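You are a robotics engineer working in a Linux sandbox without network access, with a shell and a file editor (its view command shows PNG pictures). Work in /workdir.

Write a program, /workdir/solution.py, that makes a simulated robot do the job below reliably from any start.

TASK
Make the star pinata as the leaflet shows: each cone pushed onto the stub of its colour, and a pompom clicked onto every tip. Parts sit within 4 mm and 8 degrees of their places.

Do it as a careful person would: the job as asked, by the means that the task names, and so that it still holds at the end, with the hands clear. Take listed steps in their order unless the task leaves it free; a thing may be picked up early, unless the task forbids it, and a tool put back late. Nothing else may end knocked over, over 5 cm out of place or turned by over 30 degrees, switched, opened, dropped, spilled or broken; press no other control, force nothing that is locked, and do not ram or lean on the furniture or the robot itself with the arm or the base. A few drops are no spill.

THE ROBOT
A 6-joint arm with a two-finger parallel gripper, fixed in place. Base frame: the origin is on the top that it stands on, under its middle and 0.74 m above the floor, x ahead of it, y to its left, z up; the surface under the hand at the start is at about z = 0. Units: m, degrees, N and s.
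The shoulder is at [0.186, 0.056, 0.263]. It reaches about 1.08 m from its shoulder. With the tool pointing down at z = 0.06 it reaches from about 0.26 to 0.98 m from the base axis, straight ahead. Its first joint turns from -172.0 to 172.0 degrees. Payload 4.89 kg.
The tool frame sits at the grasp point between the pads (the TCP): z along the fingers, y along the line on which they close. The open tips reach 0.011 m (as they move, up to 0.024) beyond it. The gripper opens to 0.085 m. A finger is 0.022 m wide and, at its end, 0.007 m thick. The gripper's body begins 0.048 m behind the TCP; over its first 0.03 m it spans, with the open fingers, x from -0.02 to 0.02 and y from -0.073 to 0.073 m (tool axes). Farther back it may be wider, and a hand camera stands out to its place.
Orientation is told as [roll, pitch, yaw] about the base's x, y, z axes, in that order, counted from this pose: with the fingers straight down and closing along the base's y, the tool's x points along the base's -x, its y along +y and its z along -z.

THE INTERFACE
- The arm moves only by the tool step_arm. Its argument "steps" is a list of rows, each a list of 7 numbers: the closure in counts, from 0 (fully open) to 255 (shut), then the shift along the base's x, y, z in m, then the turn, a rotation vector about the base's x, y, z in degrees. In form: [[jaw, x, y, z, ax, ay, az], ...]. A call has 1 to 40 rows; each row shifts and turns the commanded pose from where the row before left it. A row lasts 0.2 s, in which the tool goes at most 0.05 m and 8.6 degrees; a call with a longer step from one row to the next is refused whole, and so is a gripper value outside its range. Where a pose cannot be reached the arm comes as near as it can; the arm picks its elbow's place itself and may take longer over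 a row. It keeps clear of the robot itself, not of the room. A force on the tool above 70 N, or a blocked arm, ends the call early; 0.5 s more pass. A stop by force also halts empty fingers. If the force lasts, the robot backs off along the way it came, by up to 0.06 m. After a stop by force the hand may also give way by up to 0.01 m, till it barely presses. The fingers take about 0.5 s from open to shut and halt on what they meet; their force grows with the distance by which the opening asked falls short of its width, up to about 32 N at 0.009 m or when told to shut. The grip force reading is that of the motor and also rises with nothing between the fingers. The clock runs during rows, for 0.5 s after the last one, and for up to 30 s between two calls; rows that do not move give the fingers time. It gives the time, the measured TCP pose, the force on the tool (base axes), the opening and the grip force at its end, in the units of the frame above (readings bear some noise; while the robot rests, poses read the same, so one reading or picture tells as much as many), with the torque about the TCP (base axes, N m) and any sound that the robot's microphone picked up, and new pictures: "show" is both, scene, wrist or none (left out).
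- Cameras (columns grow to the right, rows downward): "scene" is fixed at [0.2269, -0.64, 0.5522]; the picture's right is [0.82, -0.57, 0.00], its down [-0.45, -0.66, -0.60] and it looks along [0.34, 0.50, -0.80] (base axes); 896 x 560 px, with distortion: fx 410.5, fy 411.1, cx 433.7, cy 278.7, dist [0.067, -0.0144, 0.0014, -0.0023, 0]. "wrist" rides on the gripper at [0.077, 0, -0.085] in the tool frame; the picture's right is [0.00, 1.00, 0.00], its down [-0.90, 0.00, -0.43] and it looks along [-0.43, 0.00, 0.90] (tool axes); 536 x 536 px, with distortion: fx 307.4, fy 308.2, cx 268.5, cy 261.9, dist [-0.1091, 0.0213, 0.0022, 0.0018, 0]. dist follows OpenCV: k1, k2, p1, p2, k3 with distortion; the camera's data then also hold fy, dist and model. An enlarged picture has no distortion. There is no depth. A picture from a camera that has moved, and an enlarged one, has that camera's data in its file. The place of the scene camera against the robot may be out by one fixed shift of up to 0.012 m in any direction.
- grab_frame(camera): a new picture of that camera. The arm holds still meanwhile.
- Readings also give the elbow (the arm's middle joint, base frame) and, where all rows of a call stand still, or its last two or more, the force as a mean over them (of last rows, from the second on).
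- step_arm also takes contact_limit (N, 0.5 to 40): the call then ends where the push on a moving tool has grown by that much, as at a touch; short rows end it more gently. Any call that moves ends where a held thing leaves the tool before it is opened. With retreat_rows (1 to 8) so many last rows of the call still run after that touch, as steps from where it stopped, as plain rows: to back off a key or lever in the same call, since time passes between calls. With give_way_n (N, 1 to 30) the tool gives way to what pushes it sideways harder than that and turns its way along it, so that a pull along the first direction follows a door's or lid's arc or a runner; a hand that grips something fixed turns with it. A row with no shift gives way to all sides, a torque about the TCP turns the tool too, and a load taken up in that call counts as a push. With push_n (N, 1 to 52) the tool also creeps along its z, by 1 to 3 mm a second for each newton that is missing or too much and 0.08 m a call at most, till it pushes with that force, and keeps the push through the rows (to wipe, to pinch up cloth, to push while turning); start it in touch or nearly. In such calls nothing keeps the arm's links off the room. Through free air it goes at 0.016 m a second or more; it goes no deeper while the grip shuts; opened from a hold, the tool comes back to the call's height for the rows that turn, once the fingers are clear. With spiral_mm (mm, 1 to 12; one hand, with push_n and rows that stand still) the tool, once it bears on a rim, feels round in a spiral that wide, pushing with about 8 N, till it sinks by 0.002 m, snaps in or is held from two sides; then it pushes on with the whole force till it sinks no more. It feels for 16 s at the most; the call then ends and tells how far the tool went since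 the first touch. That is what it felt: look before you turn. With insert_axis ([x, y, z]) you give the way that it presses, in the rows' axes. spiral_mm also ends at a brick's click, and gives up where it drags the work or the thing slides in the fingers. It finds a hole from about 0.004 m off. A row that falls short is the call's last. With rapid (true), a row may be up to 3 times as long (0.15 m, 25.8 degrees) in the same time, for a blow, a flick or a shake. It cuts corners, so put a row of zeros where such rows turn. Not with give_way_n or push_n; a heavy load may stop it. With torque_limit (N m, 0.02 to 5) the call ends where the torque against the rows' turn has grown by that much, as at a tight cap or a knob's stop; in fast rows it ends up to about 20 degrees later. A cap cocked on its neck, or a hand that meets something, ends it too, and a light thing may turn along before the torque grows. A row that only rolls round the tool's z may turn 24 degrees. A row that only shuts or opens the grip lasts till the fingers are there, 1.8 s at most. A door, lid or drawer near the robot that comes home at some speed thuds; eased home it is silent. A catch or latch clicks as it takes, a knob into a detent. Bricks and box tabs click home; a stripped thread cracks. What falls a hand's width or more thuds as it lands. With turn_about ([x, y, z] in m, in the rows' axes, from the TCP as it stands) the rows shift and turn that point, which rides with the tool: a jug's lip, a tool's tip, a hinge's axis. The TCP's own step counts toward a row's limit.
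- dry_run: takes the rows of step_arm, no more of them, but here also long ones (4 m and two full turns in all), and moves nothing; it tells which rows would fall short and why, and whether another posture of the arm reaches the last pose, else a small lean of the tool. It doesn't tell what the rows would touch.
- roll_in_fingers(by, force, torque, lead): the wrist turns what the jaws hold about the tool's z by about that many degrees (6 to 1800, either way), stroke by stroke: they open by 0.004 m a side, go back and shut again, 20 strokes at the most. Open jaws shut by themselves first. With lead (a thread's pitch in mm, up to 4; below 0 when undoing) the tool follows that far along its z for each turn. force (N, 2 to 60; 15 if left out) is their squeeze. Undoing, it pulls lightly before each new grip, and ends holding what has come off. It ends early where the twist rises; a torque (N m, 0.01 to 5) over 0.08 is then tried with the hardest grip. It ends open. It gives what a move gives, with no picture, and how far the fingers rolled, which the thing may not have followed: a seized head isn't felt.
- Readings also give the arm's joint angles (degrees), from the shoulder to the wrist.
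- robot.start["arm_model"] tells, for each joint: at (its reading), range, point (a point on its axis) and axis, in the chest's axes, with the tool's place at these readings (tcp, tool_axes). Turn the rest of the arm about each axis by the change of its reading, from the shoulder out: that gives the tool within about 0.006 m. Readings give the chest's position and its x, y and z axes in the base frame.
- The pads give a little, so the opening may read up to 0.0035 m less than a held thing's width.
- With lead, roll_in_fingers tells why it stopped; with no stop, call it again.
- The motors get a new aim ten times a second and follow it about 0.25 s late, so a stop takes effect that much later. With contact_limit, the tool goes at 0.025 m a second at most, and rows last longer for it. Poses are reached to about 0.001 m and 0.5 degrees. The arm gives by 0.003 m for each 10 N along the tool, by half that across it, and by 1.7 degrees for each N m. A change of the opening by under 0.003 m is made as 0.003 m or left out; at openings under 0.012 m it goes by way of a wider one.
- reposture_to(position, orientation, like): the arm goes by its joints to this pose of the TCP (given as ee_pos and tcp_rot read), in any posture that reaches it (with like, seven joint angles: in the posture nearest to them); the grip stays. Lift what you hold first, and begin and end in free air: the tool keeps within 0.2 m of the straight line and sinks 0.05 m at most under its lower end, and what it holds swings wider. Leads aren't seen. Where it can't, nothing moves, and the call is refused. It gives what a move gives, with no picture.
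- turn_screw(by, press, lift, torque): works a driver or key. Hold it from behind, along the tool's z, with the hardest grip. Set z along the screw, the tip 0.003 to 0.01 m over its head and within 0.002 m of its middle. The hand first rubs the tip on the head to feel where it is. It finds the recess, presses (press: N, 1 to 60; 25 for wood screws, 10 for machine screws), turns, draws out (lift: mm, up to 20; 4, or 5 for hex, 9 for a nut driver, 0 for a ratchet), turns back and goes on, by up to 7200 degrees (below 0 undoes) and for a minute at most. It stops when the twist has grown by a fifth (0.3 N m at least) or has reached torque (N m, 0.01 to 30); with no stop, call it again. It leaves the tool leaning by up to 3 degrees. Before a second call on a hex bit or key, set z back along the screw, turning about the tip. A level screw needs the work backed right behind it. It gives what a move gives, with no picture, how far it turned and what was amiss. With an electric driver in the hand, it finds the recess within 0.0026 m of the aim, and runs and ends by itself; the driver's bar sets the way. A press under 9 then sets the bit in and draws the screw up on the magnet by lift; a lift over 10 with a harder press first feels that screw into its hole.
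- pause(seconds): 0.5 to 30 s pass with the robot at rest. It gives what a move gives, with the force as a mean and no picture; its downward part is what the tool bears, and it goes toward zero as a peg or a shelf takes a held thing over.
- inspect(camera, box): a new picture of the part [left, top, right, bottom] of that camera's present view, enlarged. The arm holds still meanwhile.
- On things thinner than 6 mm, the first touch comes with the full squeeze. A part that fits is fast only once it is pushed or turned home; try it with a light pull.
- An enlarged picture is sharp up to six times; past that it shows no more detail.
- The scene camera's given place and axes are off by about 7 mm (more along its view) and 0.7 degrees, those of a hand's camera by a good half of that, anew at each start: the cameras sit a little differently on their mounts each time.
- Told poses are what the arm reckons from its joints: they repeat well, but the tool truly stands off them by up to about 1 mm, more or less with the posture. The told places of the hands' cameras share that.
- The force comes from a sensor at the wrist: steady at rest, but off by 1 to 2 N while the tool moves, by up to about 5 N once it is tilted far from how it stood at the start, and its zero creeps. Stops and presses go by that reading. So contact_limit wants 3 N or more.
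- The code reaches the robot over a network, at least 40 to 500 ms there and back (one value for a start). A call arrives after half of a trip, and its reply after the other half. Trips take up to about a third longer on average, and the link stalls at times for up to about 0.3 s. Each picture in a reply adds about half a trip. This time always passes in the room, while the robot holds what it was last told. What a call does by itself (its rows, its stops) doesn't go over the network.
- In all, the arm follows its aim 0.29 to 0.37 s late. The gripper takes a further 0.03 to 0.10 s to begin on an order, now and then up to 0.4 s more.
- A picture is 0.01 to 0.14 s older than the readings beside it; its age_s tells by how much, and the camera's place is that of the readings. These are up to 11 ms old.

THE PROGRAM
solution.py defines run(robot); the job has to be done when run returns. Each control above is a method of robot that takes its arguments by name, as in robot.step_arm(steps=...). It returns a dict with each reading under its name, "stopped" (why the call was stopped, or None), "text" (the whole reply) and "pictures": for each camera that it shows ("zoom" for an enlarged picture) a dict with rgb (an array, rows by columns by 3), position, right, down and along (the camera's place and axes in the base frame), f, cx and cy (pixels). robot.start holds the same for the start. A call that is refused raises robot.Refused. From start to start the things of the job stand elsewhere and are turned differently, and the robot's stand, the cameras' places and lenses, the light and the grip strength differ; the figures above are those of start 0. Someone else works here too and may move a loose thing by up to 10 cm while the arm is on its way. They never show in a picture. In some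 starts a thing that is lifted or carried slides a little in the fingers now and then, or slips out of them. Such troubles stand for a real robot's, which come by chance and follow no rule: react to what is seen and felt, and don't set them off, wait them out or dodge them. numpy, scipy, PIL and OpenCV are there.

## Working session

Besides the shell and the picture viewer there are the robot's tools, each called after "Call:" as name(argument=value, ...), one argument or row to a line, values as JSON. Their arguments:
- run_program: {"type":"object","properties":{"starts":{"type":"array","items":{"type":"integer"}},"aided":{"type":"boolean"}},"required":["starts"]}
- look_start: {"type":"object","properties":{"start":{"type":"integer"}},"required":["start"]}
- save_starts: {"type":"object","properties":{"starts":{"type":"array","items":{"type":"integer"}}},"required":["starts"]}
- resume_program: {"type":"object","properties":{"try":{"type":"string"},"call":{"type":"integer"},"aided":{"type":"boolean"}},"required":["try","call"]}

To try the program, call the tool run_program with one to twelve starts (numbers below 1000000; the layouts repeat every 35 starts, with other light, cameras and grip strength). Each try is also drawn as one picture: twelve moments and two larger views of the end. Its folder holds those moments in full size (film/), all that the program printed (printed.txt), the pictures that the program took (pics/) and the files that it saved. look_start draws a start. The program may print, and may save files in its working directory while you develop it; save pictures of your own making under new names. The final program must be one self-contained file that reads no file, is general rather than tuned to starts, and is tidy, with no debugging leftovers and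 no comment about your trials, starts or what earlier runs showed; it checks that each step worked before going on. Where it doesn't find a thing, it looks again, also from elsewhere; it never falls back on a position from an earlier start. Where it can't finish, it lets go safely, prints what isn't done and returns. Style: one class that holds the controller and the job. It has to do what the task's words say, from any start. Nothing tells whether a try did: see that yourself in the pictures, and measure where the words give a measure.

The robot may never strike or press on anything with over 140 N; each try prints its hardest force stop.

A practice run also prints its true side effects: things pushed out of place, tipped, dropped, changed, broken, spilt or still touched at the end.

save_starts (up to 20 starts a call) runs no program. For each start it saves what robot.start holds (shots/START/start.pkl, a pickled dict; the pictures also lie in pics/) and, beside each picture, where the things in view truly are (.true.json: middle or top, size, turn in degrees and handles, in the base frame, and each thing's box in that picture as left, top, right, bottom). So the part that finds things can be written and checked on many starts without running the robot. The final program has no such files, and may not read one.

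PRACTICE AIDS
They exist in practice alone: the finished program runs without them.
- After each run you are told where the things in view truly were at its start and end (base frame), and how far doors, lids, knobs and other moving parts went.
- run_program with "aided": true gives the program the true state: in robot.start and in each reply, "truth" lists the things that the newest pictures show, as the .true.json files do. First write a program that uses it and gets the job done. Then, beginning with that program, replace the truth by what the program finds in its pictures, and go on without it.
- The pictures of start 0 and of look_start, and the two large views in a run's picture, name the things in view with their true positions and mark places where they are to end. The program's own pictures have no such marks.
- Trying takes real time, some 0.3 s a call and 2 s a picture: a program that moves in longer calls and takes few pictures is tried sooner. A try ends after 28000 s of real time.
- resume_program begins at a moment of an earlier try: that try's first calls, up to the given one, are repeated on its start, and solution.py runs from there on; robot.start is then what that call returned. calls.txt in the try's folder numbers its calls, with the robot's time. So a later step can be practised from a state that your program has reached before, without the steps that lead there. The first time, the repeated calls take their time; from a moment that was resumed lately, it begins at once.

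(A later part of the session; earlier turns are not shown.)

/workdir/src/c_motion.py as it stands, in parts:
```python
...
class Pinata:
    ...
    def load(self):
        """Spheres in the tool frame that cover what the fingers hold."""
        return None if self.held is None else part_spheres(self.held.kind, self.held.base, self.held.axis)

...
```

```bash
cd /workdir && cat src/f_job.py; cat src/z_debug.py
```

```text
    # ------------------------------------------------------------------ handling

    def held_piece(self):
        tcp, axes = self.tcp, self.axes
        return piece(self.held.kind, self.held.colour, tcp + axes @ self.held.base,
                     frame_along(axes @ self.held.axis, SLANT))

    def pick(self, part, held):
        """Takes a loose part off the table."""
        grip, (length, radius, _) = GRIPS[part.kind], RESTING[part.kind]
        tcp, axes = self.best_way(self.ways_to_pick(held, part, self.obstacles(part)))
        self.opening = grip.open
        self.travel(tcp - 0.06 * axes[:, 2], axes)
        view = self.picture(part.base + 0.4 * length * part.axis, max(0.6 * length, radius) + 0.015)
        seen, share = examine(view, part, self.surroundings())
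        self.loose = [other for other in self.loose if other is not part]
        if share < 0.45 or np.linalg.norm(seen.spot - part.spot) > 0.012:
            self.lost = part.base
            raise Setback(f"the {part.kind} is not where it was")
        self.loose.append(Record(**{**vars(part), **vars(seen)}))
        if angle_between(seen.axis, part.axis) > 12:
            self.loose[-1].range = 0.0
            raise Setback(f"the {part.kind} lies otherwise than it seemed to")
        twist = turn("z", seen.bearing - part.bearing)
        tcp, axes = seen.base + twist @ (tcp - part.base), twist @ axes
        self.glide(tcp - 0.06 * axes[:, 2], axes)
        try:
            self.settle(tcp, axes)
            self.set_fingers(grip.shut)
            for tighter in (0.001, 0.002):
                if self.reading["grip_force"] < 4.5:
                    self.set_fingers(grip.width + 0.004)
                    self.set_fingers(grip.shut - tighter)
            if not self.fingers_hold(part.kind):
                raise Setback(f"the fingers have missed the {part.kind}")
        except Setback:
            self.let_go(grip.open)
            raise
        self.loose.pop()
        self.held = Record(kind=part.kind, colour=part.colour, lean=held.lean, tries=0,
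                           axis=unit(self.axes.T @ seen.axis * (1, 0, 1)),
                           base=self.axes.T @ (seen.base - self.tcp) * (1, 0, 1))
        self.glide(self.aim[0] + 0.02 * UP)
        self.measure_held()

    def let_go(self, opening):
        """Opens the fingers and draws them back."""
        self.held = None
        self.set_fingers(opening)
        self.glide(self.aim[0] - 0.04 * self.aim[1][:, 2], pace=0.008)

    def measure_held(self):
        """Sees how the part lies in the fingers."""
        held, (length, radius, _) = self.held, RESTING[self.held.kind]
        solid = self.held_piece()
        view = self.picture(solid.origin + 0.5 * length * solid.axes[:, 2], max(0.35 * length, radius) + 0.008)
        view.blind = view.hand
        if held.kind == "pompom":
            solid, clearness = centre_pompom(view, solid, 0.005)
            seen = clearness > 0.13
        else:
            solid, share = fit_piece([view], solid, solid.origin + min(0.014, length / 2) * solid.axes[:, 2], [],
                                     (0.003, 0.0005, 6.0 if held.kind == "cone" else 0.3), (0.005, 0.0025, 0.0012))
            seen = share > 0.4
        if not seen:
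            held.tries = HELD_TRIES
            raise Setback(f"the {held.kind} does not lie in the fingers as it should")
        held.base, held.axis = self.axes.T @ (solid.origin - self.tcp), self.axes.T @ solid.axes[:, 2]

    def free_spots(self, near, room):
        """Points of the table that have room round them, the nearest to a point first."""
        spots = near * (1, 1, 0) + np.pad(np.mgrid[-0.3:0.31:0.02, -0.3:0.31:0.02].reshape(2, -1).T, ((0, 0), (0, 1)))
        spots = spots[(self.inland(spots) > room - 0.008) & (leaflet_distance(self.leaflet, spots) > room)]
        return spots[np.argsort(np.linalg.norm(spots - near * (1, 1, 0), axis=1))]

    def set_down(self, stub=None):
        """Stands the held part on a free spot; given a stub, on one where it can be gripped the way that stub needs."""
        held, obstacles = self.held, self.obstacles()
        grips = [holding(held.kind, lean) for lean in GRIPS[held.kind].leans[:5]] if stub else []
        grips = [grip for grip in grips if self.ways_to_fit(grip, stub, self.ball, self.obstacles(stub)).gaps.max() > TIGHT]
        for spot in self.free_spots(self.tcp, 0.04)[::2]:
            part = resting(held.kind, held.colour, spot, "upright" if held.lean < 65 else "lying")
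            if (np.linalg.norm(obstacles[:, :2] - spot[:2], axis=1) - obstacles[:, 3]).min() < 0.05:
                continue
            ways = self.ways_to_pick(held, part, obstacles)
            if ways.gaps.max() > 0.008 and (not grips or any(self.ways_to_pick(grip, part, obstacles).gaps.max() > 0.008
                                                             for grip in grips)):
                break
        else:
            raise Setback(f"there is no spot to set the {held.kind} down")
        tcp, axes = self.best_way(ways)
        self.travel(tcp + 0.03 * UP, axes)
        self.glide(tcp - 0.001 * UP, axes, pace=0.002, contact_limit=4.0)
        self.let_go(GRIPS[held.kind].open)
        part.score, part.range, part.time = 0.0, 1.0, 0.0
        self.loose.append(part)

    def sight_poses(self, tcp, axes, seat):
        """Two places near the pose of fitting from which the camera sees a seat from either side."""
        out, side, bearing = (grid.reshape(-1, 1) for grid in np.meshgrid(
            (0.02, 0.04, 0.06, 0.09), (0.04, 0.06, 0.08, 0.1), np.arange(0, 360, 20)))
        places = tcp + out * seat.axis + side * direction(bearing[:, 0]) @ level_frame(seat.axis).T
        spheres = np.vstack([hand_spheres(self.reading["gripper_width"]), self.load()])
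        fine = np.all([in_sight((seat.end - depth * seat.axis - places) @ axes, seat.radius, spheres)
                       for depth in (0.0, 0.015)], 0)
        q = joint_angles(places, np.broadcast_to(axes, (len(places), 3, 3)))
        fine[fine] = self.clearance(q[fine], self.opening, self.obstacles(), self.load()) > 0.008
        places = places[fine]
        lines = places + axes @ CAMERA_PLACE - seat.end
        slant = np.degrees(np.arccos(unit(lines) @ seat.axis))
        single = np.minimum(slant, 28) - 100 * np.linalg.norm(lines, axis=1)
        apart = np.degrees(np.arccos(np.clip(unit(lines) @ unit(lines).T, -1, 1)))
        if not len(places) or apart.max() < 15:
            raise Setback("the camera cannot get a view")
        pair = np.argmax(np.where(apart >= 15, np.minimum(apart, 50) + single + single[:, None], -np.inf))
        return sorted(places[list(divmod(pair, len(places)))], key=lambda place: np.linalg.norm(place - self.tcp))

    def measure_seat(self, stub, tcp, axes):
        """The end and the axis of the stub or pin that the held part goes onto, seen with the hand turned as it
        will be then, so that the camera's errors are the same for both."""
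        seat, views = seat_of(self.ball, self.held.kind, stub), []
        for place in self.sight_poses(tcp, axes, seat):
            self.travel(place, axes)
            views.append(self.picture(seat.end - 0.01 * seat.axis, 0.036))
        others = [solid for solid in ball_pieces(self.ball, self.fitted) if solid.colour != stub]
        solid, share = fit_piece(views, seat.piece, seat.end, plain(others),
                                 (0.004, 0.003, 3.0 if self.held.kind == "pompom" else 0.7), (0.007, 0.004, 0.002, 0.001))
        seat.axis = solid.axes[:, 2]
        seat.end, expected = solid.origin + seat.length * seat.axis, seat.end
        if share < 0.5 or np.linalg.norm(seat.end - expected) > 0.012:
            raise Setback("the ball is not where it was")
        return seat

    def slide(self, seat, line, goal, zero, limit, patience):
        """Slides the held part to a depth on its seat, along a line through a point, and gives way where it rubs.

        Where the force passes the limit (N) it eases off, as often as its patience lasts, and from then on it
        twists the part to and fro. Returns how deep the part is, and whether it was felt to stop there."""
        base, axes = self.tcp + self.axes @ self.held.base, self.aim[1]
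        depth, push, twist = (seat.end - base) @ seat.axis, 0.0, 0.0
        onward = -seat.axis * np.sign(goal - depth)
        while (seat.end - goal * seat.axis - base) @ onward > 0 and patience > 0 and "snap" not in self.sounds:
            stride = -0.0004 if push > limit else 0.001 if depth < 0.004 or push > 1 else 0.0018
            twist = -twist or 3.0 * (push > limit and self.held.kind != "pompom")
            turned = Rotation.from_rotvec(twist * seat.axis, degrees=True).as_matrix() @ axes
            shift = 0.6 * across(line - base, seat.axis) + stride * onward + (self.aim[1] - turned) @ self.held.base
            if not self.send([np.append(shift, turn_between(self.aim[1], turned))] + 3 * [np.zeros(6)]):
                break
            base, force = self.tcp + self.axes @ self.held.base, np.array(self.reading["wrist_force"]) - zero
            depth, push, rub = (seat.end - base) @ seat.axis, -force @ onward, across(force, seat.axis)
            line = line + unit(rub) * np.clip(0.0004 * (np.linalg.norm(rub) - 0.5), 0.0, 0.0007)
            if push > limit:
                patience = 0 if goal > depth > seat.depth - 0.002 else patience - 1
        return depth, patience == 0 or "snap" in self.sounds

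    def push_on(self, seat, axes, limit):
        """Pushes the held part home, or draws it off again. Returns whether it stays on its seat."""
        pompom, least, offsets = self.held.kind == "pompom", seat.depth - 0.004, [np.zeros(3)]
        if pompom:
            offsets += list(0.0013 * direction(np.arange(3) * 120 + 60 * self.held.tries) @ level_frame(seat.axis).T)
        for offset in offsets:
            self.settle(seat.end + offset + 0.003 * seat.axis - axes @ self.held.base, axes)
            zero = self.rest()
            depth, stopped = self.slide(seat, seat.end + offset, seat.depth + 0.005, zero, limit, 2 if pompom else 7)
            if stopped and depth > least:
                return True
            if self.slide(seat, self.tcp + self.axes @ self.held.base, -0.003, zero, limit, 7)[1]:
                return True
            if not stopped or depth > seat.depth - 0.005:
                break
            least = max(least, depth + 0.006)
        return False

    def fit(self, stub):
        """Puts the held part on the ball. One that leaves the fingers at its seat is on until a picture says no."""
        held = self.held
        held.tries += 1
        tcp, axes = self.best_way(self.ways_to_fit(held, stub, self.ball, self.obstacles(stub)))
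        seat = self.measure_seat(stub, tcp, axes)
        self.measure_held()
        if angle_between(axes @ held.axis, seat.axis) > 5:
            raise Setback(f"the {held.kind} has turned in the fingers")
        before = seat.end + 0.025 * seat.axis - axes @ held.base
        self.travel(before, axes)
        self.sounds, stays = "", False
        try:
            stays = self.push_on(seat, axes, 4.0 if stub == "pink" else 2.2)
        finally:
            if stays or not self.held:
                self.fitted.add((held.kind, stub))
                self.clicked |= {stub} if "snap" in self.sounds else set()
                self.let_go(GRIPS[held.kind].open)
        if not stays:
            self.glide(before, axes)
            raise Setback(f"the {held.kind} does not go on")

    def press(self, stub, force):
        """Presses on a pompom with the shut fingers until it clicks or holds a force (N)."""
        axis = star_part(self.ball, "pompom", stub).axis
        tcp, axes = self.best_way(self.ways_to_click(stub, self.ball, self.obstacles(stub)), TIGHT / 2)
        self.opening, self.sounds = 0.0, ""
        self.travel(tcp + 0.03 * axis, axes)
        self.settle(tcp + 0.012 * axis, axes)
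        zero = self.rest()
        for _ in range(32 if stub == "pink" else 14):
            self.glide(self.aim[0] - 0.001 * axis)
            if (self.rest() - zero) @ axis > force or "snap" in self.sounds:
                break
        self.glide(tcp + 0.03 * axis, axes)

    def tap(self, stub):
        """Gives a side pompom a short blow along its pin."""
        axis = star_part(self.ball, "pompom", stub).axis
        tcp, axes = self.best_way(self.ways_to_click(stub, self.ball, self.obstacles(stub)), TIGHT / 2)
        self.opening, self.sounds, start = 0.0, "", tcp + (TAP_SWING - self.overshoot) * axis
        self.travel(start, axes)
        self.settle(start, axes)
        self.send([np.append(way * TAP_STROKE * axis, np.zeros(3)) for way in (-1, 1, 0)], rapid=True)

    def click(self, stub):
        """Clicks home a pompom that sits on its pin."""
        if stub == "pink":
            self.press(stub, 46.0)
        else:
            self.tap(stub)
        if "snap" not in self.sounds:
            self.overshoot = min(self.overshoot + 0.003, 0.022)
            raise Setback("the pompom has not clicked")
        self.clicked.add(stub)

    def shift_ball(self, goal, ways):
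        """Takes the ball to a goal: just off the table by its top stub if that is bare, else by pushing a side cone."""
        ball, gripped = self.ball, self.top_is_bare()
        tcp, axes = self.best_way(ways, TIGHT / 2)
        self.opening = opening = GRIPS["ball"].open if gripped else ASTRIDE_OPENING
        self.travel(tcp - 0.06 * axes[:, 2], axes)
        seen, share = refit_ball([self.picture(tcp, 0.07)], ball, self.fitted, [], (0.006, 0.003))
        if share < 0.4 or np.linalg.norm(seen.centre - ball.centre) > 0.006:
            raise Setback("the ball is not where it was")
        poses = [carried(tcp + gripped * 0.005 * UP, axes, ball, place) for place in places_between(ball, goal)]
        try:
            self.settle(tcp, axes)
            if gripped:
                self.set_fingers(GRIPS["ball"].shut)
            if not ((self.fingers_hold("ball") or not gripped) and self.glide(*poses[0], pace=0.002)
                    and self.send(self.rows_through(poses, 0.006, 6.0 if gripped else 2.0))):
                raise Setback("the ball did not come along")
            self.glide(*carried(tcp, axes, ball, goal), pace=0.0015)
            self.ball = goal
        finally:
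            self.let_go(opening)

    def make_room(self):
        """Moves or turns the ball if the hand lacks room round it. Returns whether it did.

        As long as the top stub is bare, the ball goes to a place that serves for all the rest, if there is one."""
        ball, place = self.ball, None
        room = self.room_ahead(ball) if self.top_is_bare() else ROOMY
        if room < 1.5 * TIGHT:
            goals = [Record(centre=spot + BALL_HEIGHT * UP, bearing=ball.bearing + twist)
                     for spot in [ball.centre * (1, 1, 0), *self.free_spots(ball.centre, 0.053)]
                     if all(np.linalg.norm(part.spot - spot[:2]) > 0.09 + RESTING[part.kind][1] for part in self.loose)
                     for twist in (0, -10, 10, -20, 20, 30)]
            last_chance = self.steps_left()[0] == [("rosette", "pink")]
            place = self.best_place(goals, self.room_ahead, max(room + 0.002, TIGHT) if last_chance else 2 * TIGHT)
        if not place and self.room_now(ball) < TIGHT:
            goals = [Record(centre=ball.centre, bearing=ball.bearing + way * twist)
                     for twist in range(20, 71, 10) for way in (1, -1)]
            place = self.best_place(goals, self.room_now, TIGHT + 0.002)
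        if place:
            self.shift_ball(*place)
        return bool(place)

    # ------------------------------------------------------------------ the job

    def check_star(self, view):
        """Strikes off the parts that a picture of the ball shows not to be on it."""
        pieces = {entry: part_piece(star_part(self.ball, *entry)) for entry in self.fitted}
        covered = {("rosette", "pink"), ("cone", "pink")} if ("cone", "pink") in self.fitted else set()
        for (kind, stub), solid in pieces.items():
            nearer = [other for other in pieces.values() if distance_to(view, other) < distance_to(view, solid)]
            hidden = sum((silhouette(view, other) for other in nearer), view.blind.astype(np.uint8)) > 0
            body = (silhouette(view, solid) > 0)
            shown = body & ~hidden
            if ((kind, stub) not in covered and shown.sum() > 0.3 * body.sum() > 0
                    and view.masks[solid.colour][shown].mean() < GONE_BELOW[kind]):
                self.fitted.discard((kind, stub))
                self.clicked -= {stub} if kind == "pompom" else set()

    def stands_proud(self, view, stub):
        """Whether a picture from above shows that a side cone with its pompom has crept out on its stub."""
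        pompom, cone = (part_piece(star_part(self.ball, kind, stub)) for kind in ("pompom", "cone"))
        seen, share = fit_piece([view], pompom, pompom.origin, plain([cone]), (0.003, 0.006, 0.1),
                                (0.008, 0.004, 0.002, 0.0015))
        shift, ray = seen.origin - pompom.origin, pompom.origin - view.eye
        return share > 0.5 and (shift - ray * shift[2] / ray[2]) @ pompom.axes[:, 2] > 0.0035

    def fetch(self, step):
        """Picks up a part of a step and fits it."""
        stub, part, held = self.choose(step)
        if part.range > 0.5 or part.time < self.reading["time"] - 15:
            self.look_down_on(part.base, 0.36)
            self.take_stock(self.picture())
            stub, part, held = self.choose(step)
        self.pick(part, held)
        self.target = stub
        if self.ways_to_fit(self.held, stub, self.ball, self.obstacles(stub)).gaps.max() < TIGHT:
            self.set_down(stub)
        else:
            self.fit(stub)

    def advance(self):
        """Does the next thing that is to be done. Returns whether there was any."""
        if not self.leaflet:
            self.find_room()
        if not self.calibrated:
            self.calibrate()
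        if self.held and self.held.tries >= HELD_TRIES:
            self.set_down()
        view = self.look_at_ball()
        self.check_star(view)
        if not self.steps_left():
            proud = [stub for stub in STUB_BEARING if self.stands_proud(view, stub) and stub not in self.pressed]
            if proud:
                self.pressed.add(proud[0])
                self.press(proud[0], 2.2)
            return bool(proud)
        step = self.steps_left()[0]
        if self.held:
            self.fit(self.target) if (self.held.kind, self.target) in step else self.set_down()
        elif step[0] in self.fitted:
            self.make_room() or self.click(step[0][1])
        else:
            if self.missing() or self.setbacks > 2:
                self.survey(lambda views: not self.missing(), 0.42, self.lost)
            self.make_room() or self.fetch(step)
        return True

    def put_away(self):
        """Leaves what the fingers hold on the table."""
        try:
            self.set_down()
        except Setback:
            self.glide(self.tcp + max(0.0, 0.35 - self.tcp[2]) * UP)
            spots = self.free_spots(np.append(np.mean(self.ground, 0), 0.0), 0.06)
            spot = spots[np.argmax(np.linalg.norm(spots - self.ball.centre, axis=1) > 0.25)]
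            self.glide(spot + self.tcp[2] * UP)
            self.glide(spot, pace=0.004, contact_limit=4.0)
            self.let_go(FULL_OPENING)

    def make(self):
        """Works through the leaflet, trying again after setbacks as long as there is progress."""
        most, rounds, reason = 0, 0, "it took too many tries"
        while self.setbacks < 12 and rounds < 25:
            try:
                if not self.advance():
                    return
            except Setback as setback:
                self.setbacks, reason = self.setbacks + 1, setback
            rounds += 1
            if len(self.fitted) + len(self.clicked) > most:
                most, rounds, self.setbacks = len(self.fitted) + len(self.clicked), 0, 0
        with suppress(Setback):
            if self.held:
                self.put_away()
        print(f"Not finished, as {reason}. Not done:",
              ", ".join(f"{kind} on {stub}" for step in STEPS for kind, stub in step
                        if (kind, stub) not in self.fitted or (kind == "pompom" and stub not in self.clicked)))


def run(robot):
    Pinata(robot).make()


# ---- development layer
import pickle, time, traceback
np.set_printoptions(suppress=True,precision=4,linewidth=170)
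LOG=open('log.txt','w'); ME=[None]; COUNT=[0]
def log(*a):
    print('[%.0f]'%ME[0].reading['time'],*a,file=LOG,flush=True)
def mm(v): return (np.asarray(v)*1000).round(1).tolist()
def draw(v,pieces):
    im=v.rgb[:,:,::-1].copy(); im[v.blind]=im[v.blind]//2+30
    for s in pieces: cv2.drawContours(im,cv2.findContours(silhouette(v,s),cv2.RETR_LIST,cv2.CHAIN_APPROX_NONE)[0],-1,(255,255,0),1)
    return im
def snap(tag,v,pieces): cv2.imwrite('v%03d_%s.jpg'%(v.n,tag),draw(v,pieces),[1,80])
_picture=Pinata.picture
def picture(s,*a,**k):
    v=_picture(s,*a,**k); COUNT[0]+=1; v.n=COUNT[0]
    d={k:x for k,x in vars(v).items() if k not in('masks','hue','tone','hand')}; d['blind']=np.packbits(v.blind); d['rgb']=cv2.imencode('.jpg',v.rgb,[1,97,cv2.IMWRITE_JPEG_SAMPLING_FACTOR,cv2.IMWRITE_JPEG_SAMPLING_FACTOR_444])[1]; d['truth']=s.robot.truth
    d['state']=dict(ball=s.ball and vars(s.ball),leaflet=s.leaflet and vars(s.leaflet),fitted=set(s.fitted),held=s.held and vars(s.held),mount=s.mount,loose=[vars(p) for p in s.loose],width=s.reading['gripper_width'])
    pickle.dump(d,open('v%03d.pkl'%v.n,'wb')); return v
Pinata.picture=picture
_send=Pinata.send
def send(s,rows,**o):
    ok=_send(s,rows,**o)
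    if not ok: log('CUT',s.reading['stopped'],[l for l in s.reading['text'].split('\n') if not l.startswith(('ee_','tcp_','wrist_t','joint','elbow','chest','time'))][:6])
    TR.append((s.tcp,np.array(s.reading['wrist_force'])))
    if s.reading.get('heard'): log('heard',s.reading['heard'])
    return ok
Pinata.send=send
_setback=Setback.__init__
def setback(e,*a): _setback(e,*a); log('SETBACK',*a,[f.name+':%d'%f.lineno for f in traceback.extract_stack()[-5:-1]])
Setback.__init__=setback
_init=Pinata.__init__
class Proxy:
    def __init__(p,r): p.r=r; p.n=0; p.truth=None; p.start=r.start; p.Refused=r.Refused
    def __getattr__(p,k):
        def f(**a):
            r=getattr(p.r,k)(**a); p.n+=1; p.truth=r.get('truth'); return r
        return f
def init(s,robot):
    import os
    res=robot.start['time']>0 and pickle.load(open('/workdir/tmp/resume.pkl','rb'))
    if res: robot.start['pictures']={'wrist':res['lens']}; robot.start={**res['reading'],**robot.start}
    _init(s,Proxy(robot)); ME[0]=s
    if res: s.robot.n=res.pop('n'); COUNT[0]=res.pop('count'); res.pop('reading'); res.pop('aim',0); vars(s).update(res)
_advance=Pinata.advance
def advance(s):
    d={k:v for k,v in vars(s).items() if k!='robot'}; d['n']=s.robot.n; d['count']=COUNT[0]; d['reading']={k:v for k,v in s.reading.items() if k!='pictures'}
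    pickle.dump(d,open('s%04d.pkl'%s.robot.n,'wb')); log('---- call',s.robot.n,'fitted',len(s.fitted),'clicked',len(s.clicked)); return _advance(s)
Pinata.advance=advance
Pinata.__init__=init
def wrap(name,before=None,after=None):
    f=getattr(Pinata,name)
    def g(s,*a,**k):
        if before: log(name,before(s,*a,**k))
        r=f(s,*a,**k)
        if after: log(name,'->',after(s,r,*a,**k))
        return r
    setattr(Pinata,name,g)
_fit_piece=fit_piece
def fit_piece(views,solid,pivot,others,spread,reaches):
    r,share=_fit_piece(views,solid,pivot,others,spread,reaches); l=solid.axes.T@(pivot-solid.origin)
    log('  fit_piece',solid.colour,[v.n for v in views],'shift',mm(r.origin+r.axes@l-pivot),'tilt %.1f share %.2f'%(angle_between(r.axes[:,2],solid.axes[:,2]),share))
    for v in views: snap('piece',v,[r])
    return r,share
_centre=centre_pompom
def centre_pompom(v,solid,reach):
    r,c=_centre(v,solid,reach); log('  rings',v.n,mm((r.origin-solid.origin)@frame_along(r.axes[:,2],v.tool[1][:,1])[:,:2]),'%.2f'%c); snap('piece',v,[r]); return r,c
_examine=examine
def examine(view,part,others):
    global centre_pompom
    c=centre_pompom; centre_pompom=_centre; r,share=_examine(view,part,others); centre_pompom=c
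    log('  refit',view.n,mm(r.spot-part.spot),'share %.2f'%share,r.posture,round(r.bearing)); snap('part',view,[part_piece(r)])
    return r,share
_find_leaflet=find_leaflet
def find_leaflet(views,ball,others):
    r=_find_leaflet(views,ball,others)
    if r:
        A=turn('z',r.bearing); e=np.linspace(r.foot+A@(.21,.1485,0),r.foot+A@(-.21,.1485,0),99)
        log('  leaflet',[v.n for v in views],mm(r.foot[:2]),'%.1f share %.2f score %.0f d %.3f'%(r.bearing,r.share,r.score,np.linalg.norm((e-SHOULDER)[:,:2],axis=1).min()))
        for v in views: snap('leaf',v,leaflet_pieces(r))
    return r
wrap('find_room',after=lambda s,r:('leaflet',s.leaflet.foot[:2].round(3),round(s.leaflet.bearing),len(s.loose),s.missing()))
wrap('ease_aside',after=lambda s,r,l:mm(s.tcp))
wrap('calibrate',after=lambda s,r:(mm(s.mount[:3]),s.mount[3:].round(2)))
wrap('look_at_ball',after=lambda s,r:(r.n,mm(s.ball.centre[:2]),round(float(s.ball.bearing)%360,1),snap('ball',r,ball_pieces(s.ball,s.fitted)) or len(s.loose)))
wrap('pick',before=lambda s,p,h:(p.kind,p.colour,p.posture,mm(p.spot),h.lean),after=lambda s,r,p,h:(s.reading['gripper_width'],s.reading['grip_force']))
wrap('fit',before=lambda s,stub:(s.held.kind,stub)); wrap('set_down',before=lambda s,*a:a); wrap('survey',before=lambda s,e:s.missing()[:3])
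wrap('click',before=lambda s,stub:(stub,s.overshoot)); wrap('move_ball',before=lambda s:'',after=lambda s,r:(r,mm(s.ball.centre[:2]),round(s.ball.bearing%360)))
_rest=Pinata.rest; TR=[]
def rest(s): F=_rest(s); TR[:]=[(s.tcp,F)]; return F
Pinata.rest=rest
_slide=Pinata.slide_on
def slide_on(s,tcp,axes,seat,limit,pat):
    TR.clear(); d,st=_slide(s,tcp,axes,seat,limit,pat); F0=TR[0][1]
    A=level_frame(seat.axis); log('  slide %.1f/%.1f'%(d*1e3,seat.depth*1e3),'end(h,v)',mm((s.tcp-tcp)@A[:,:2]),' '.join('%.0f(%.1f,%.1f):%.1f(%.1f,%.1f)'%(*(1e3*(p-tcp)@A*(1,1,-1))[[2,0,1]],*((F-F0)@A)[[2,0,1]]) for p,F in TR if np.linalg.norm(F-F0)>1.0)); return d,st
Pinata.slide_on=slide_on
_check=Pinata.check_star
def check_star(s,v):
    f=set(s.fitted); _check(s,v)
    if f!=s.fitted: log('STRUCK OFF',f-s.fitted)
Pinata.check_star=check_star
_run=run
def run(robot):
    t=time.process_time(); open('t0.txt','w').write(str(time.time()))
    try: _run(robot)
    finally:
        s=ME[0]; L=open('log.txt').read(); print('fitted',len(s.fitted),'clicked',len(s.clicked),'setbacks',L.count('SETBACK'),'pics',COUNT[0],'cpu %.0f'%(time.process_time()-t))
```

```bash
cd /workdir && cat tmp/fake.py; cat tmp/ed.py; cat tmp/sb.sh; python -c "
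import pickle
L=pickle.load(open('tmp/layouts.pkl','rb')); print(type(L)); print(L[7] if not isinstance(L,dict) else L[7])
LF=pickle.load(open('tmp/leaflets2.pkl','rb')); print(LF)"
```

```text
exec(open('tmp/dev.py').read())
exec(''.join(open(f'src/{n}.py').read() for n in('a_head','b_vision','c_motion','d_plan','e_look','f_job')))
def fake(st,LF):
    s=Pinata(Record(start=pickle.load(open(f'shots/{st}/start.pkl','rb')))); t=L[st][0]; s.ball=ball_at([*t['centre'][:2],t['yaw']]); s.leaflet=LF and Record(**LF[st])
    s.loose=[resting(q['name'].split()[1],{'gold':'yellow'}.get(q['name'].split()[0],q['name'].split()[0]),q['centre'],'upright') for q in L[st][1:]]; return s
def sub(fn,a,b):
    fn='/workdir/src/'+fn+'.py'; s=open(fn).read(); assert s.count(a)==1,(fn,a,s.count(a)); open(fn,'w').write(s.replace(a,b))
def between(fn,a,b,new):
    fn='/workdir/src/'+fn+'.py'; s=open(fn).read(); assert s.count(a)==1,(fn,a,s.count(a)); i=s.index(a); j=s.index(b,i+len(a)) if b else len(s); open(fn,'w').write(s[:i]+new+s[j:])
#!/bin/bash
# setbacks of runs
for r in "$@"; do echo "== $r"; grep "SETBACK\|STRUCK\|CUT\|move_ball ->" $r/log.txt | sed "s/'g:[0-9]*', //g; s/'advance:[0-9]*', //g; s/'make:[0-9]*', //; s/SETBACK //; s/'wrist_force.*grip_force: [0-9.]*', //" | cut -c1-150; done
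<class 'dict'>
[{'name': 'pinata ball', 'centre': [0.644, -0.414, 0.092], 'size': [0.154, 0.143, 0.183], 'yaw': -173.0, 'tilt': 0, 'foot_top_z': [0.0, 0.183], 'box': [214, 388, 304, 485]}, {'name': 'red cone', 'centre': [0.874, -0.407, 0.05], 'size': [0.041, 0.041, 0.099], 'yaw': 58.0, 'tilt': 0, 'foot_top_z': [0.0, 0.099]}, {'name': 'yellow cone', 'centre': [0.5, -0.3, 0.05], 'size': [0.041, 0.041, 0.099], 'yaw': -96.0, 'tilt': 0, 'foot_top_z': [0.0, 0.099], 'box': [311, 343, 338, 398]}, {'name': 'blue cone', 'centre': [1.011, -0.299, 0.05], 'size': [0.041, 0.041, 0.099], 'yaw': 137.0, 'tilt': 0, 'foot_top_z': [0.0, 0.099]}, {'name': 'orange cone', 'centre': [0.444, -0.386, 0.05], 'size': [0.041, 0.041, 0.099], 'yaw': 40.0, 'tilt': 0, 'foot_top_z': [0.0, 0.099], 'box': [263, 316, 290, 371]}, {'name': 'green cone', 'centre': [0.971, -0.383, 0.05], 'size': [0.041, 0.041, 0.099], 'yaw': 23.0, 'tilt': 0, 'foot_top_z': [0.0, 0.099]}, {'name': 'purple cone', 'centre': [0.362, -0.261, 0.05], 'size': [0.041, 0.041, 0.099], 'yaw': -22.0, 'tilt': 0, 'foot_top_z': [0.0, 0.099], 'box': [342, 272, 376, 321]}, {'name': 'pink cone', 'centre': [0.792, -0.392, 0.05], 'size': [0.041, 0.041, 0.099], 'yaw': 78.0, 'tilt': 0, 'foot_top_z': [0.0, 0.099]}, {'name': 'gold rosette', 'centre': [0.254, -0.525, 0.005], 'size': [0.055, 0.055, 0.009], 'yaw': -141.0, 'tilt': 0, 'foot_top_z': [0.0, 0.009], 'box': [159, 199, 201, 241]}, {'name': 'white pompom', 'centre': [0.264, -0.254, 0.013], 'size': [0.024, 0.024, 0.026], 'yaw': -126.0, 'tilt': 0, 'foot_top_z': [0.0, 0.026], 'box': [360, 217, 383, 240]}, {'name': 'white pompom', 'centre': [0.335, -0.454, 0.013], 'size': [0.024, 0.024, 0.026], 'yaw': 105.0, 'tilt': 0, 'foot_top_z': [0.0, 0.026], 'box': [222, 263, 241, 284]}, {'name': 'white pompom', 'centre':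 [0.107, -0.308, 0.013], 'size': [0.024, 0.024, 0.026], 'yaw': 2.0, 'tilt': 0, 'foot_top_z': [0.0, 0.026], 'box': [331, 93, 357, 120]}, {'name': 'white pompom', 'centre': [0.761, -0.286, 0.013], 'size': [0.024, 0.024, 0.026], 'yaw': -64.0, 'tilt': 0, 'foot_top_z': [0.0, 0.026], 'box': [314, 438, 327, 455]}, {'name': 'white pompom', 'centre': [0.808, -0.494, 0.013], 'size': [0.024, 0.024, 0.026], 'yaw': 60.0, 'tilt': 0, 'foot_top_z': [0.0, 0.026]}, {'name': 'white pompom', 'centre': [0.99, -0.479, 0.013], 'size': [0.024, 0.024, 0.026], 'yaw': -31.0, 'tilt': 0, 'foot_top_z': [0.0, 0.026]}, {'name': 'white pompom', 'centre': [0.839, -0.223, 0.013], 'size': [0.024, 0.024, 0.026], 'yaw': 51.0, 'tilt': 0, 'foot_top_z': [0.0, 0.026], 'box': [338, 457, 351, 473]}]
{0: {'foot': array([ 0.52306852, -0.02525957,  0.        ]), 'bearing': np.float64(49.19471998554434), 'share': 0.07317073170731707, 'score': np.float32(35.31371)}, 1: {'foot': array([ 0.13129474, -0.59712911,  0.        ]), 'bearing': np.float64(85.82441257856414), 'share': 0.7397260273972602, 'score': np.float32(43.976658)}, 2: None, 3: {'foot': array([ 0.42119929, -0.31039869,  0.        ]), 'bearing': np.float64(150.18161410834009), 'share': 0.1320754716981132, 'score': np.float32(55.44722)}, 4: {'foot': array([ 0.10256905, -0.54228427,  0.        ]), 'bearing': np.float64(85.97682207054991), 'share': 0.46788990825688076, 'score': np.float32(74.53911)}, 5: {'foot': array([ 0.46729622, -0.02647103,  0.        ]), 'bearing': np.float64(-2.847451090544911), 'share': 0.6121212121212121, 'score': np.float32(73.21068)}, 6: {'foot': array([ 0.58164541, -0.08863397,  0.        ]), 'bearing': np.float64(353.446217899366), 'share': 0.5720524017467249, 'score': np.float32(74.917786)}, 7: {'foot': array([ 0.56771476, -0.1382848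 ,  0.        ]), 'bearing': np.float64(352.53436490971785), 'share': 0.6586826347305389, 'score': np.float32(72.50356)}, 8: {'foot': array([0.4611624 , 0.00475387, 0.        ]), 'bearing': np.float64(0.1761855138022574), 'share': 0.6273291925465838, 'score': np.float32(75.832)}, 9: {'foot': array([ 0.46377708, -0.02982469,  0.        ]), 'bearing': np.float64(-0.7477677718210818), 'share': 0.646551724137931, 'score': np.float32(73.50357)}, 10: {'foot': array([ 0.63743487, -0.07234387,  0.        ]), 'bearing': np.float64(0.9771924430569835), 'share': 0.6453488372093024, 'score': np.float32(74.5391)}, 11: {'foot': array([ 0.11737955, -0.5655639 ,  0.        ]), 'bearing': np.float64(90.14424564061815), 'share': 0.5474006116207951, 'score': np.float32(76.332)}, 12: {'foot': array([ 0.56610678, -0.11101752,  0.        ]), 'bearing': np.float64(-0.9797875208482042), 'share': 0.6269592476489029, 'score': np.float32(76.0391)}, 13: {'foot': array([ 0.48879695, -0.10815499,  0.        ]), 'bearing': np.float64(-0.2675365191044667), 'share': 0.6204819277108434, 'score': np.float32(72.50357)}, 14: {'foot': array([ 0.13444119, -0.59794101,  0.        ]), 'bearing': np.float64(86.09037568862969), 'share': 0.5120481927710844, 'score': np.float32(73.71068)}, 15: {'foot': array([ 0.13628093, -0.54410482,  0.        ]), 'bearing': np.float64(86.58576432911578), 'share': 0.573170731707317, 'score': np.float32(72.50357)}, 16: {'foot': array([ 0.47054065, -0.03874522,  0.        ]), 'bearing': np.float64(1.330727046621766), 'share': 0.573134328358209, 'score': np.float32(74.91778)}, 17: {'foot': array([0.37345379, 0.25975042, 0.        ]), 'bearing': np.float64(43.406567072934536), 'share': 0.6493150684931507, 'score': np.float32(72.50357)}, 18: {'foot': array([ 0.41514612, -0.28704271,  0.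        ]), 'bearing': np.float64(135.7170163181947), 'share': 0.6236559139784946, 'score': np.float32(68.84672)}, 19: {'foot': array([ 0.57243488, -0.11179576,  0.        ]), 'bearing': np.float64(-3.910959966706671), 'share': 0.7192429022082019, 'score': np.float32(75.03911)}, 20: {'foot': array([ 0.6319127 , -0.08897458,  0.        ]), 'bearing': np.float64(-0.1978630251387099), 'share': 0.6448598130841121, 'score': np.float32(76.24621)}, 21: {'foot': array([ 0.61688212, -0.00810471,  0.        ]), 'bearing': np.float64(2.2871481774722406), 'share': 0.5466377440347071, 'score': np.float32(75.33199)}, 22: {'foot': array([-0.06040401,  0.59355726,  0.        ]), 'bearing': np.float64(89.67632650706841), 'share': 0.5860058309037901, 'score': np.float32(76.24621)}, 23: {'foot': array([ 0.6326985 , -0.12018241,  0.        ]), 'bearing': np.float64(-0.2448153471451036), 'share': 0.6493150684931507, 'score': np.float32(74.33199)}, 24: {'foot': array([ 0.11336221, -0.49118966,  0.        ]), 'bearing': np.float64(85.64472659098182), 'share': 0.6506410256410257, 'score': np.float32(73.12489)}, 25: {'foot': array([ 0.55349299, -0.3864733 ,  0.        ]), 'bearing': np.float64(132.13426104101526), 'share': 0.5467836257309941, 'score': np.float32(73.71068)}, 26: {'foot': array([ 0.46728648, -0.10810588,  0.        ]), 'bearing': np.float64(-5.4409279780308655), 'share': 0.7189349112426036, 'score': np.float32(76.45332)}, 27: {'foot': array([ 0.19454787, -0.57733195,  0.        ]), 'bearing': np.float64(84.72267208640304), 'share': 0.5598802395209581, 'score': np.float32(71.589355)}, 28: {'foot': array([ 0.51847185, -0.10129312,  0.        ]), 'bearing': np.float64(2.9600335209138318), 'share': 0.6786703601108033, 'score': np.float32(72.917786)}, 29: {'foot': array([ 0.07959847, -0.46063382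,  0.        ]), 'bearing': np.float64(88.79936238687095), 'share': 0.6677631578947368, 'score': np.float32(72.79646)}, 30: {'foot': array([ 0.53559205, -0.10918689,  0.        ]), 'bearing': np.float64(-1.0112966625094069), 'share': 0.6426666666666667, 'score': np.float32(76.5391)}, 31: {'foot': array([ 0.53944911, -0.1275734 ,  0.        ]), 'bearing': np.float64(355.9174109996991), 'share': 0.6402439024390244, 'score': np.float32(72.00357)}, 32: {'foot': array([ 0.48577813, -0.05253794,  0.        ]), 'bearing': np.float64(-4.444254258150224), 'share': 0.649867374005305, 'score': np.float32(73.91778)}, 33: {'foot': array([ 0.4734819 , -0.14913013,  0.        ]), 'bearing': np.float64(0.9589110422381705), 'share': 0.48464163822525597, 'score': np.float32(56.213203)}, 34: {'foot': array([ 0.56518549, -0.05545179,  0.        ]), 'bearing': np.float64(6.140949689136381), 'share': 0.7799442896935933, 'score': np.float32(72.917786)}}
```

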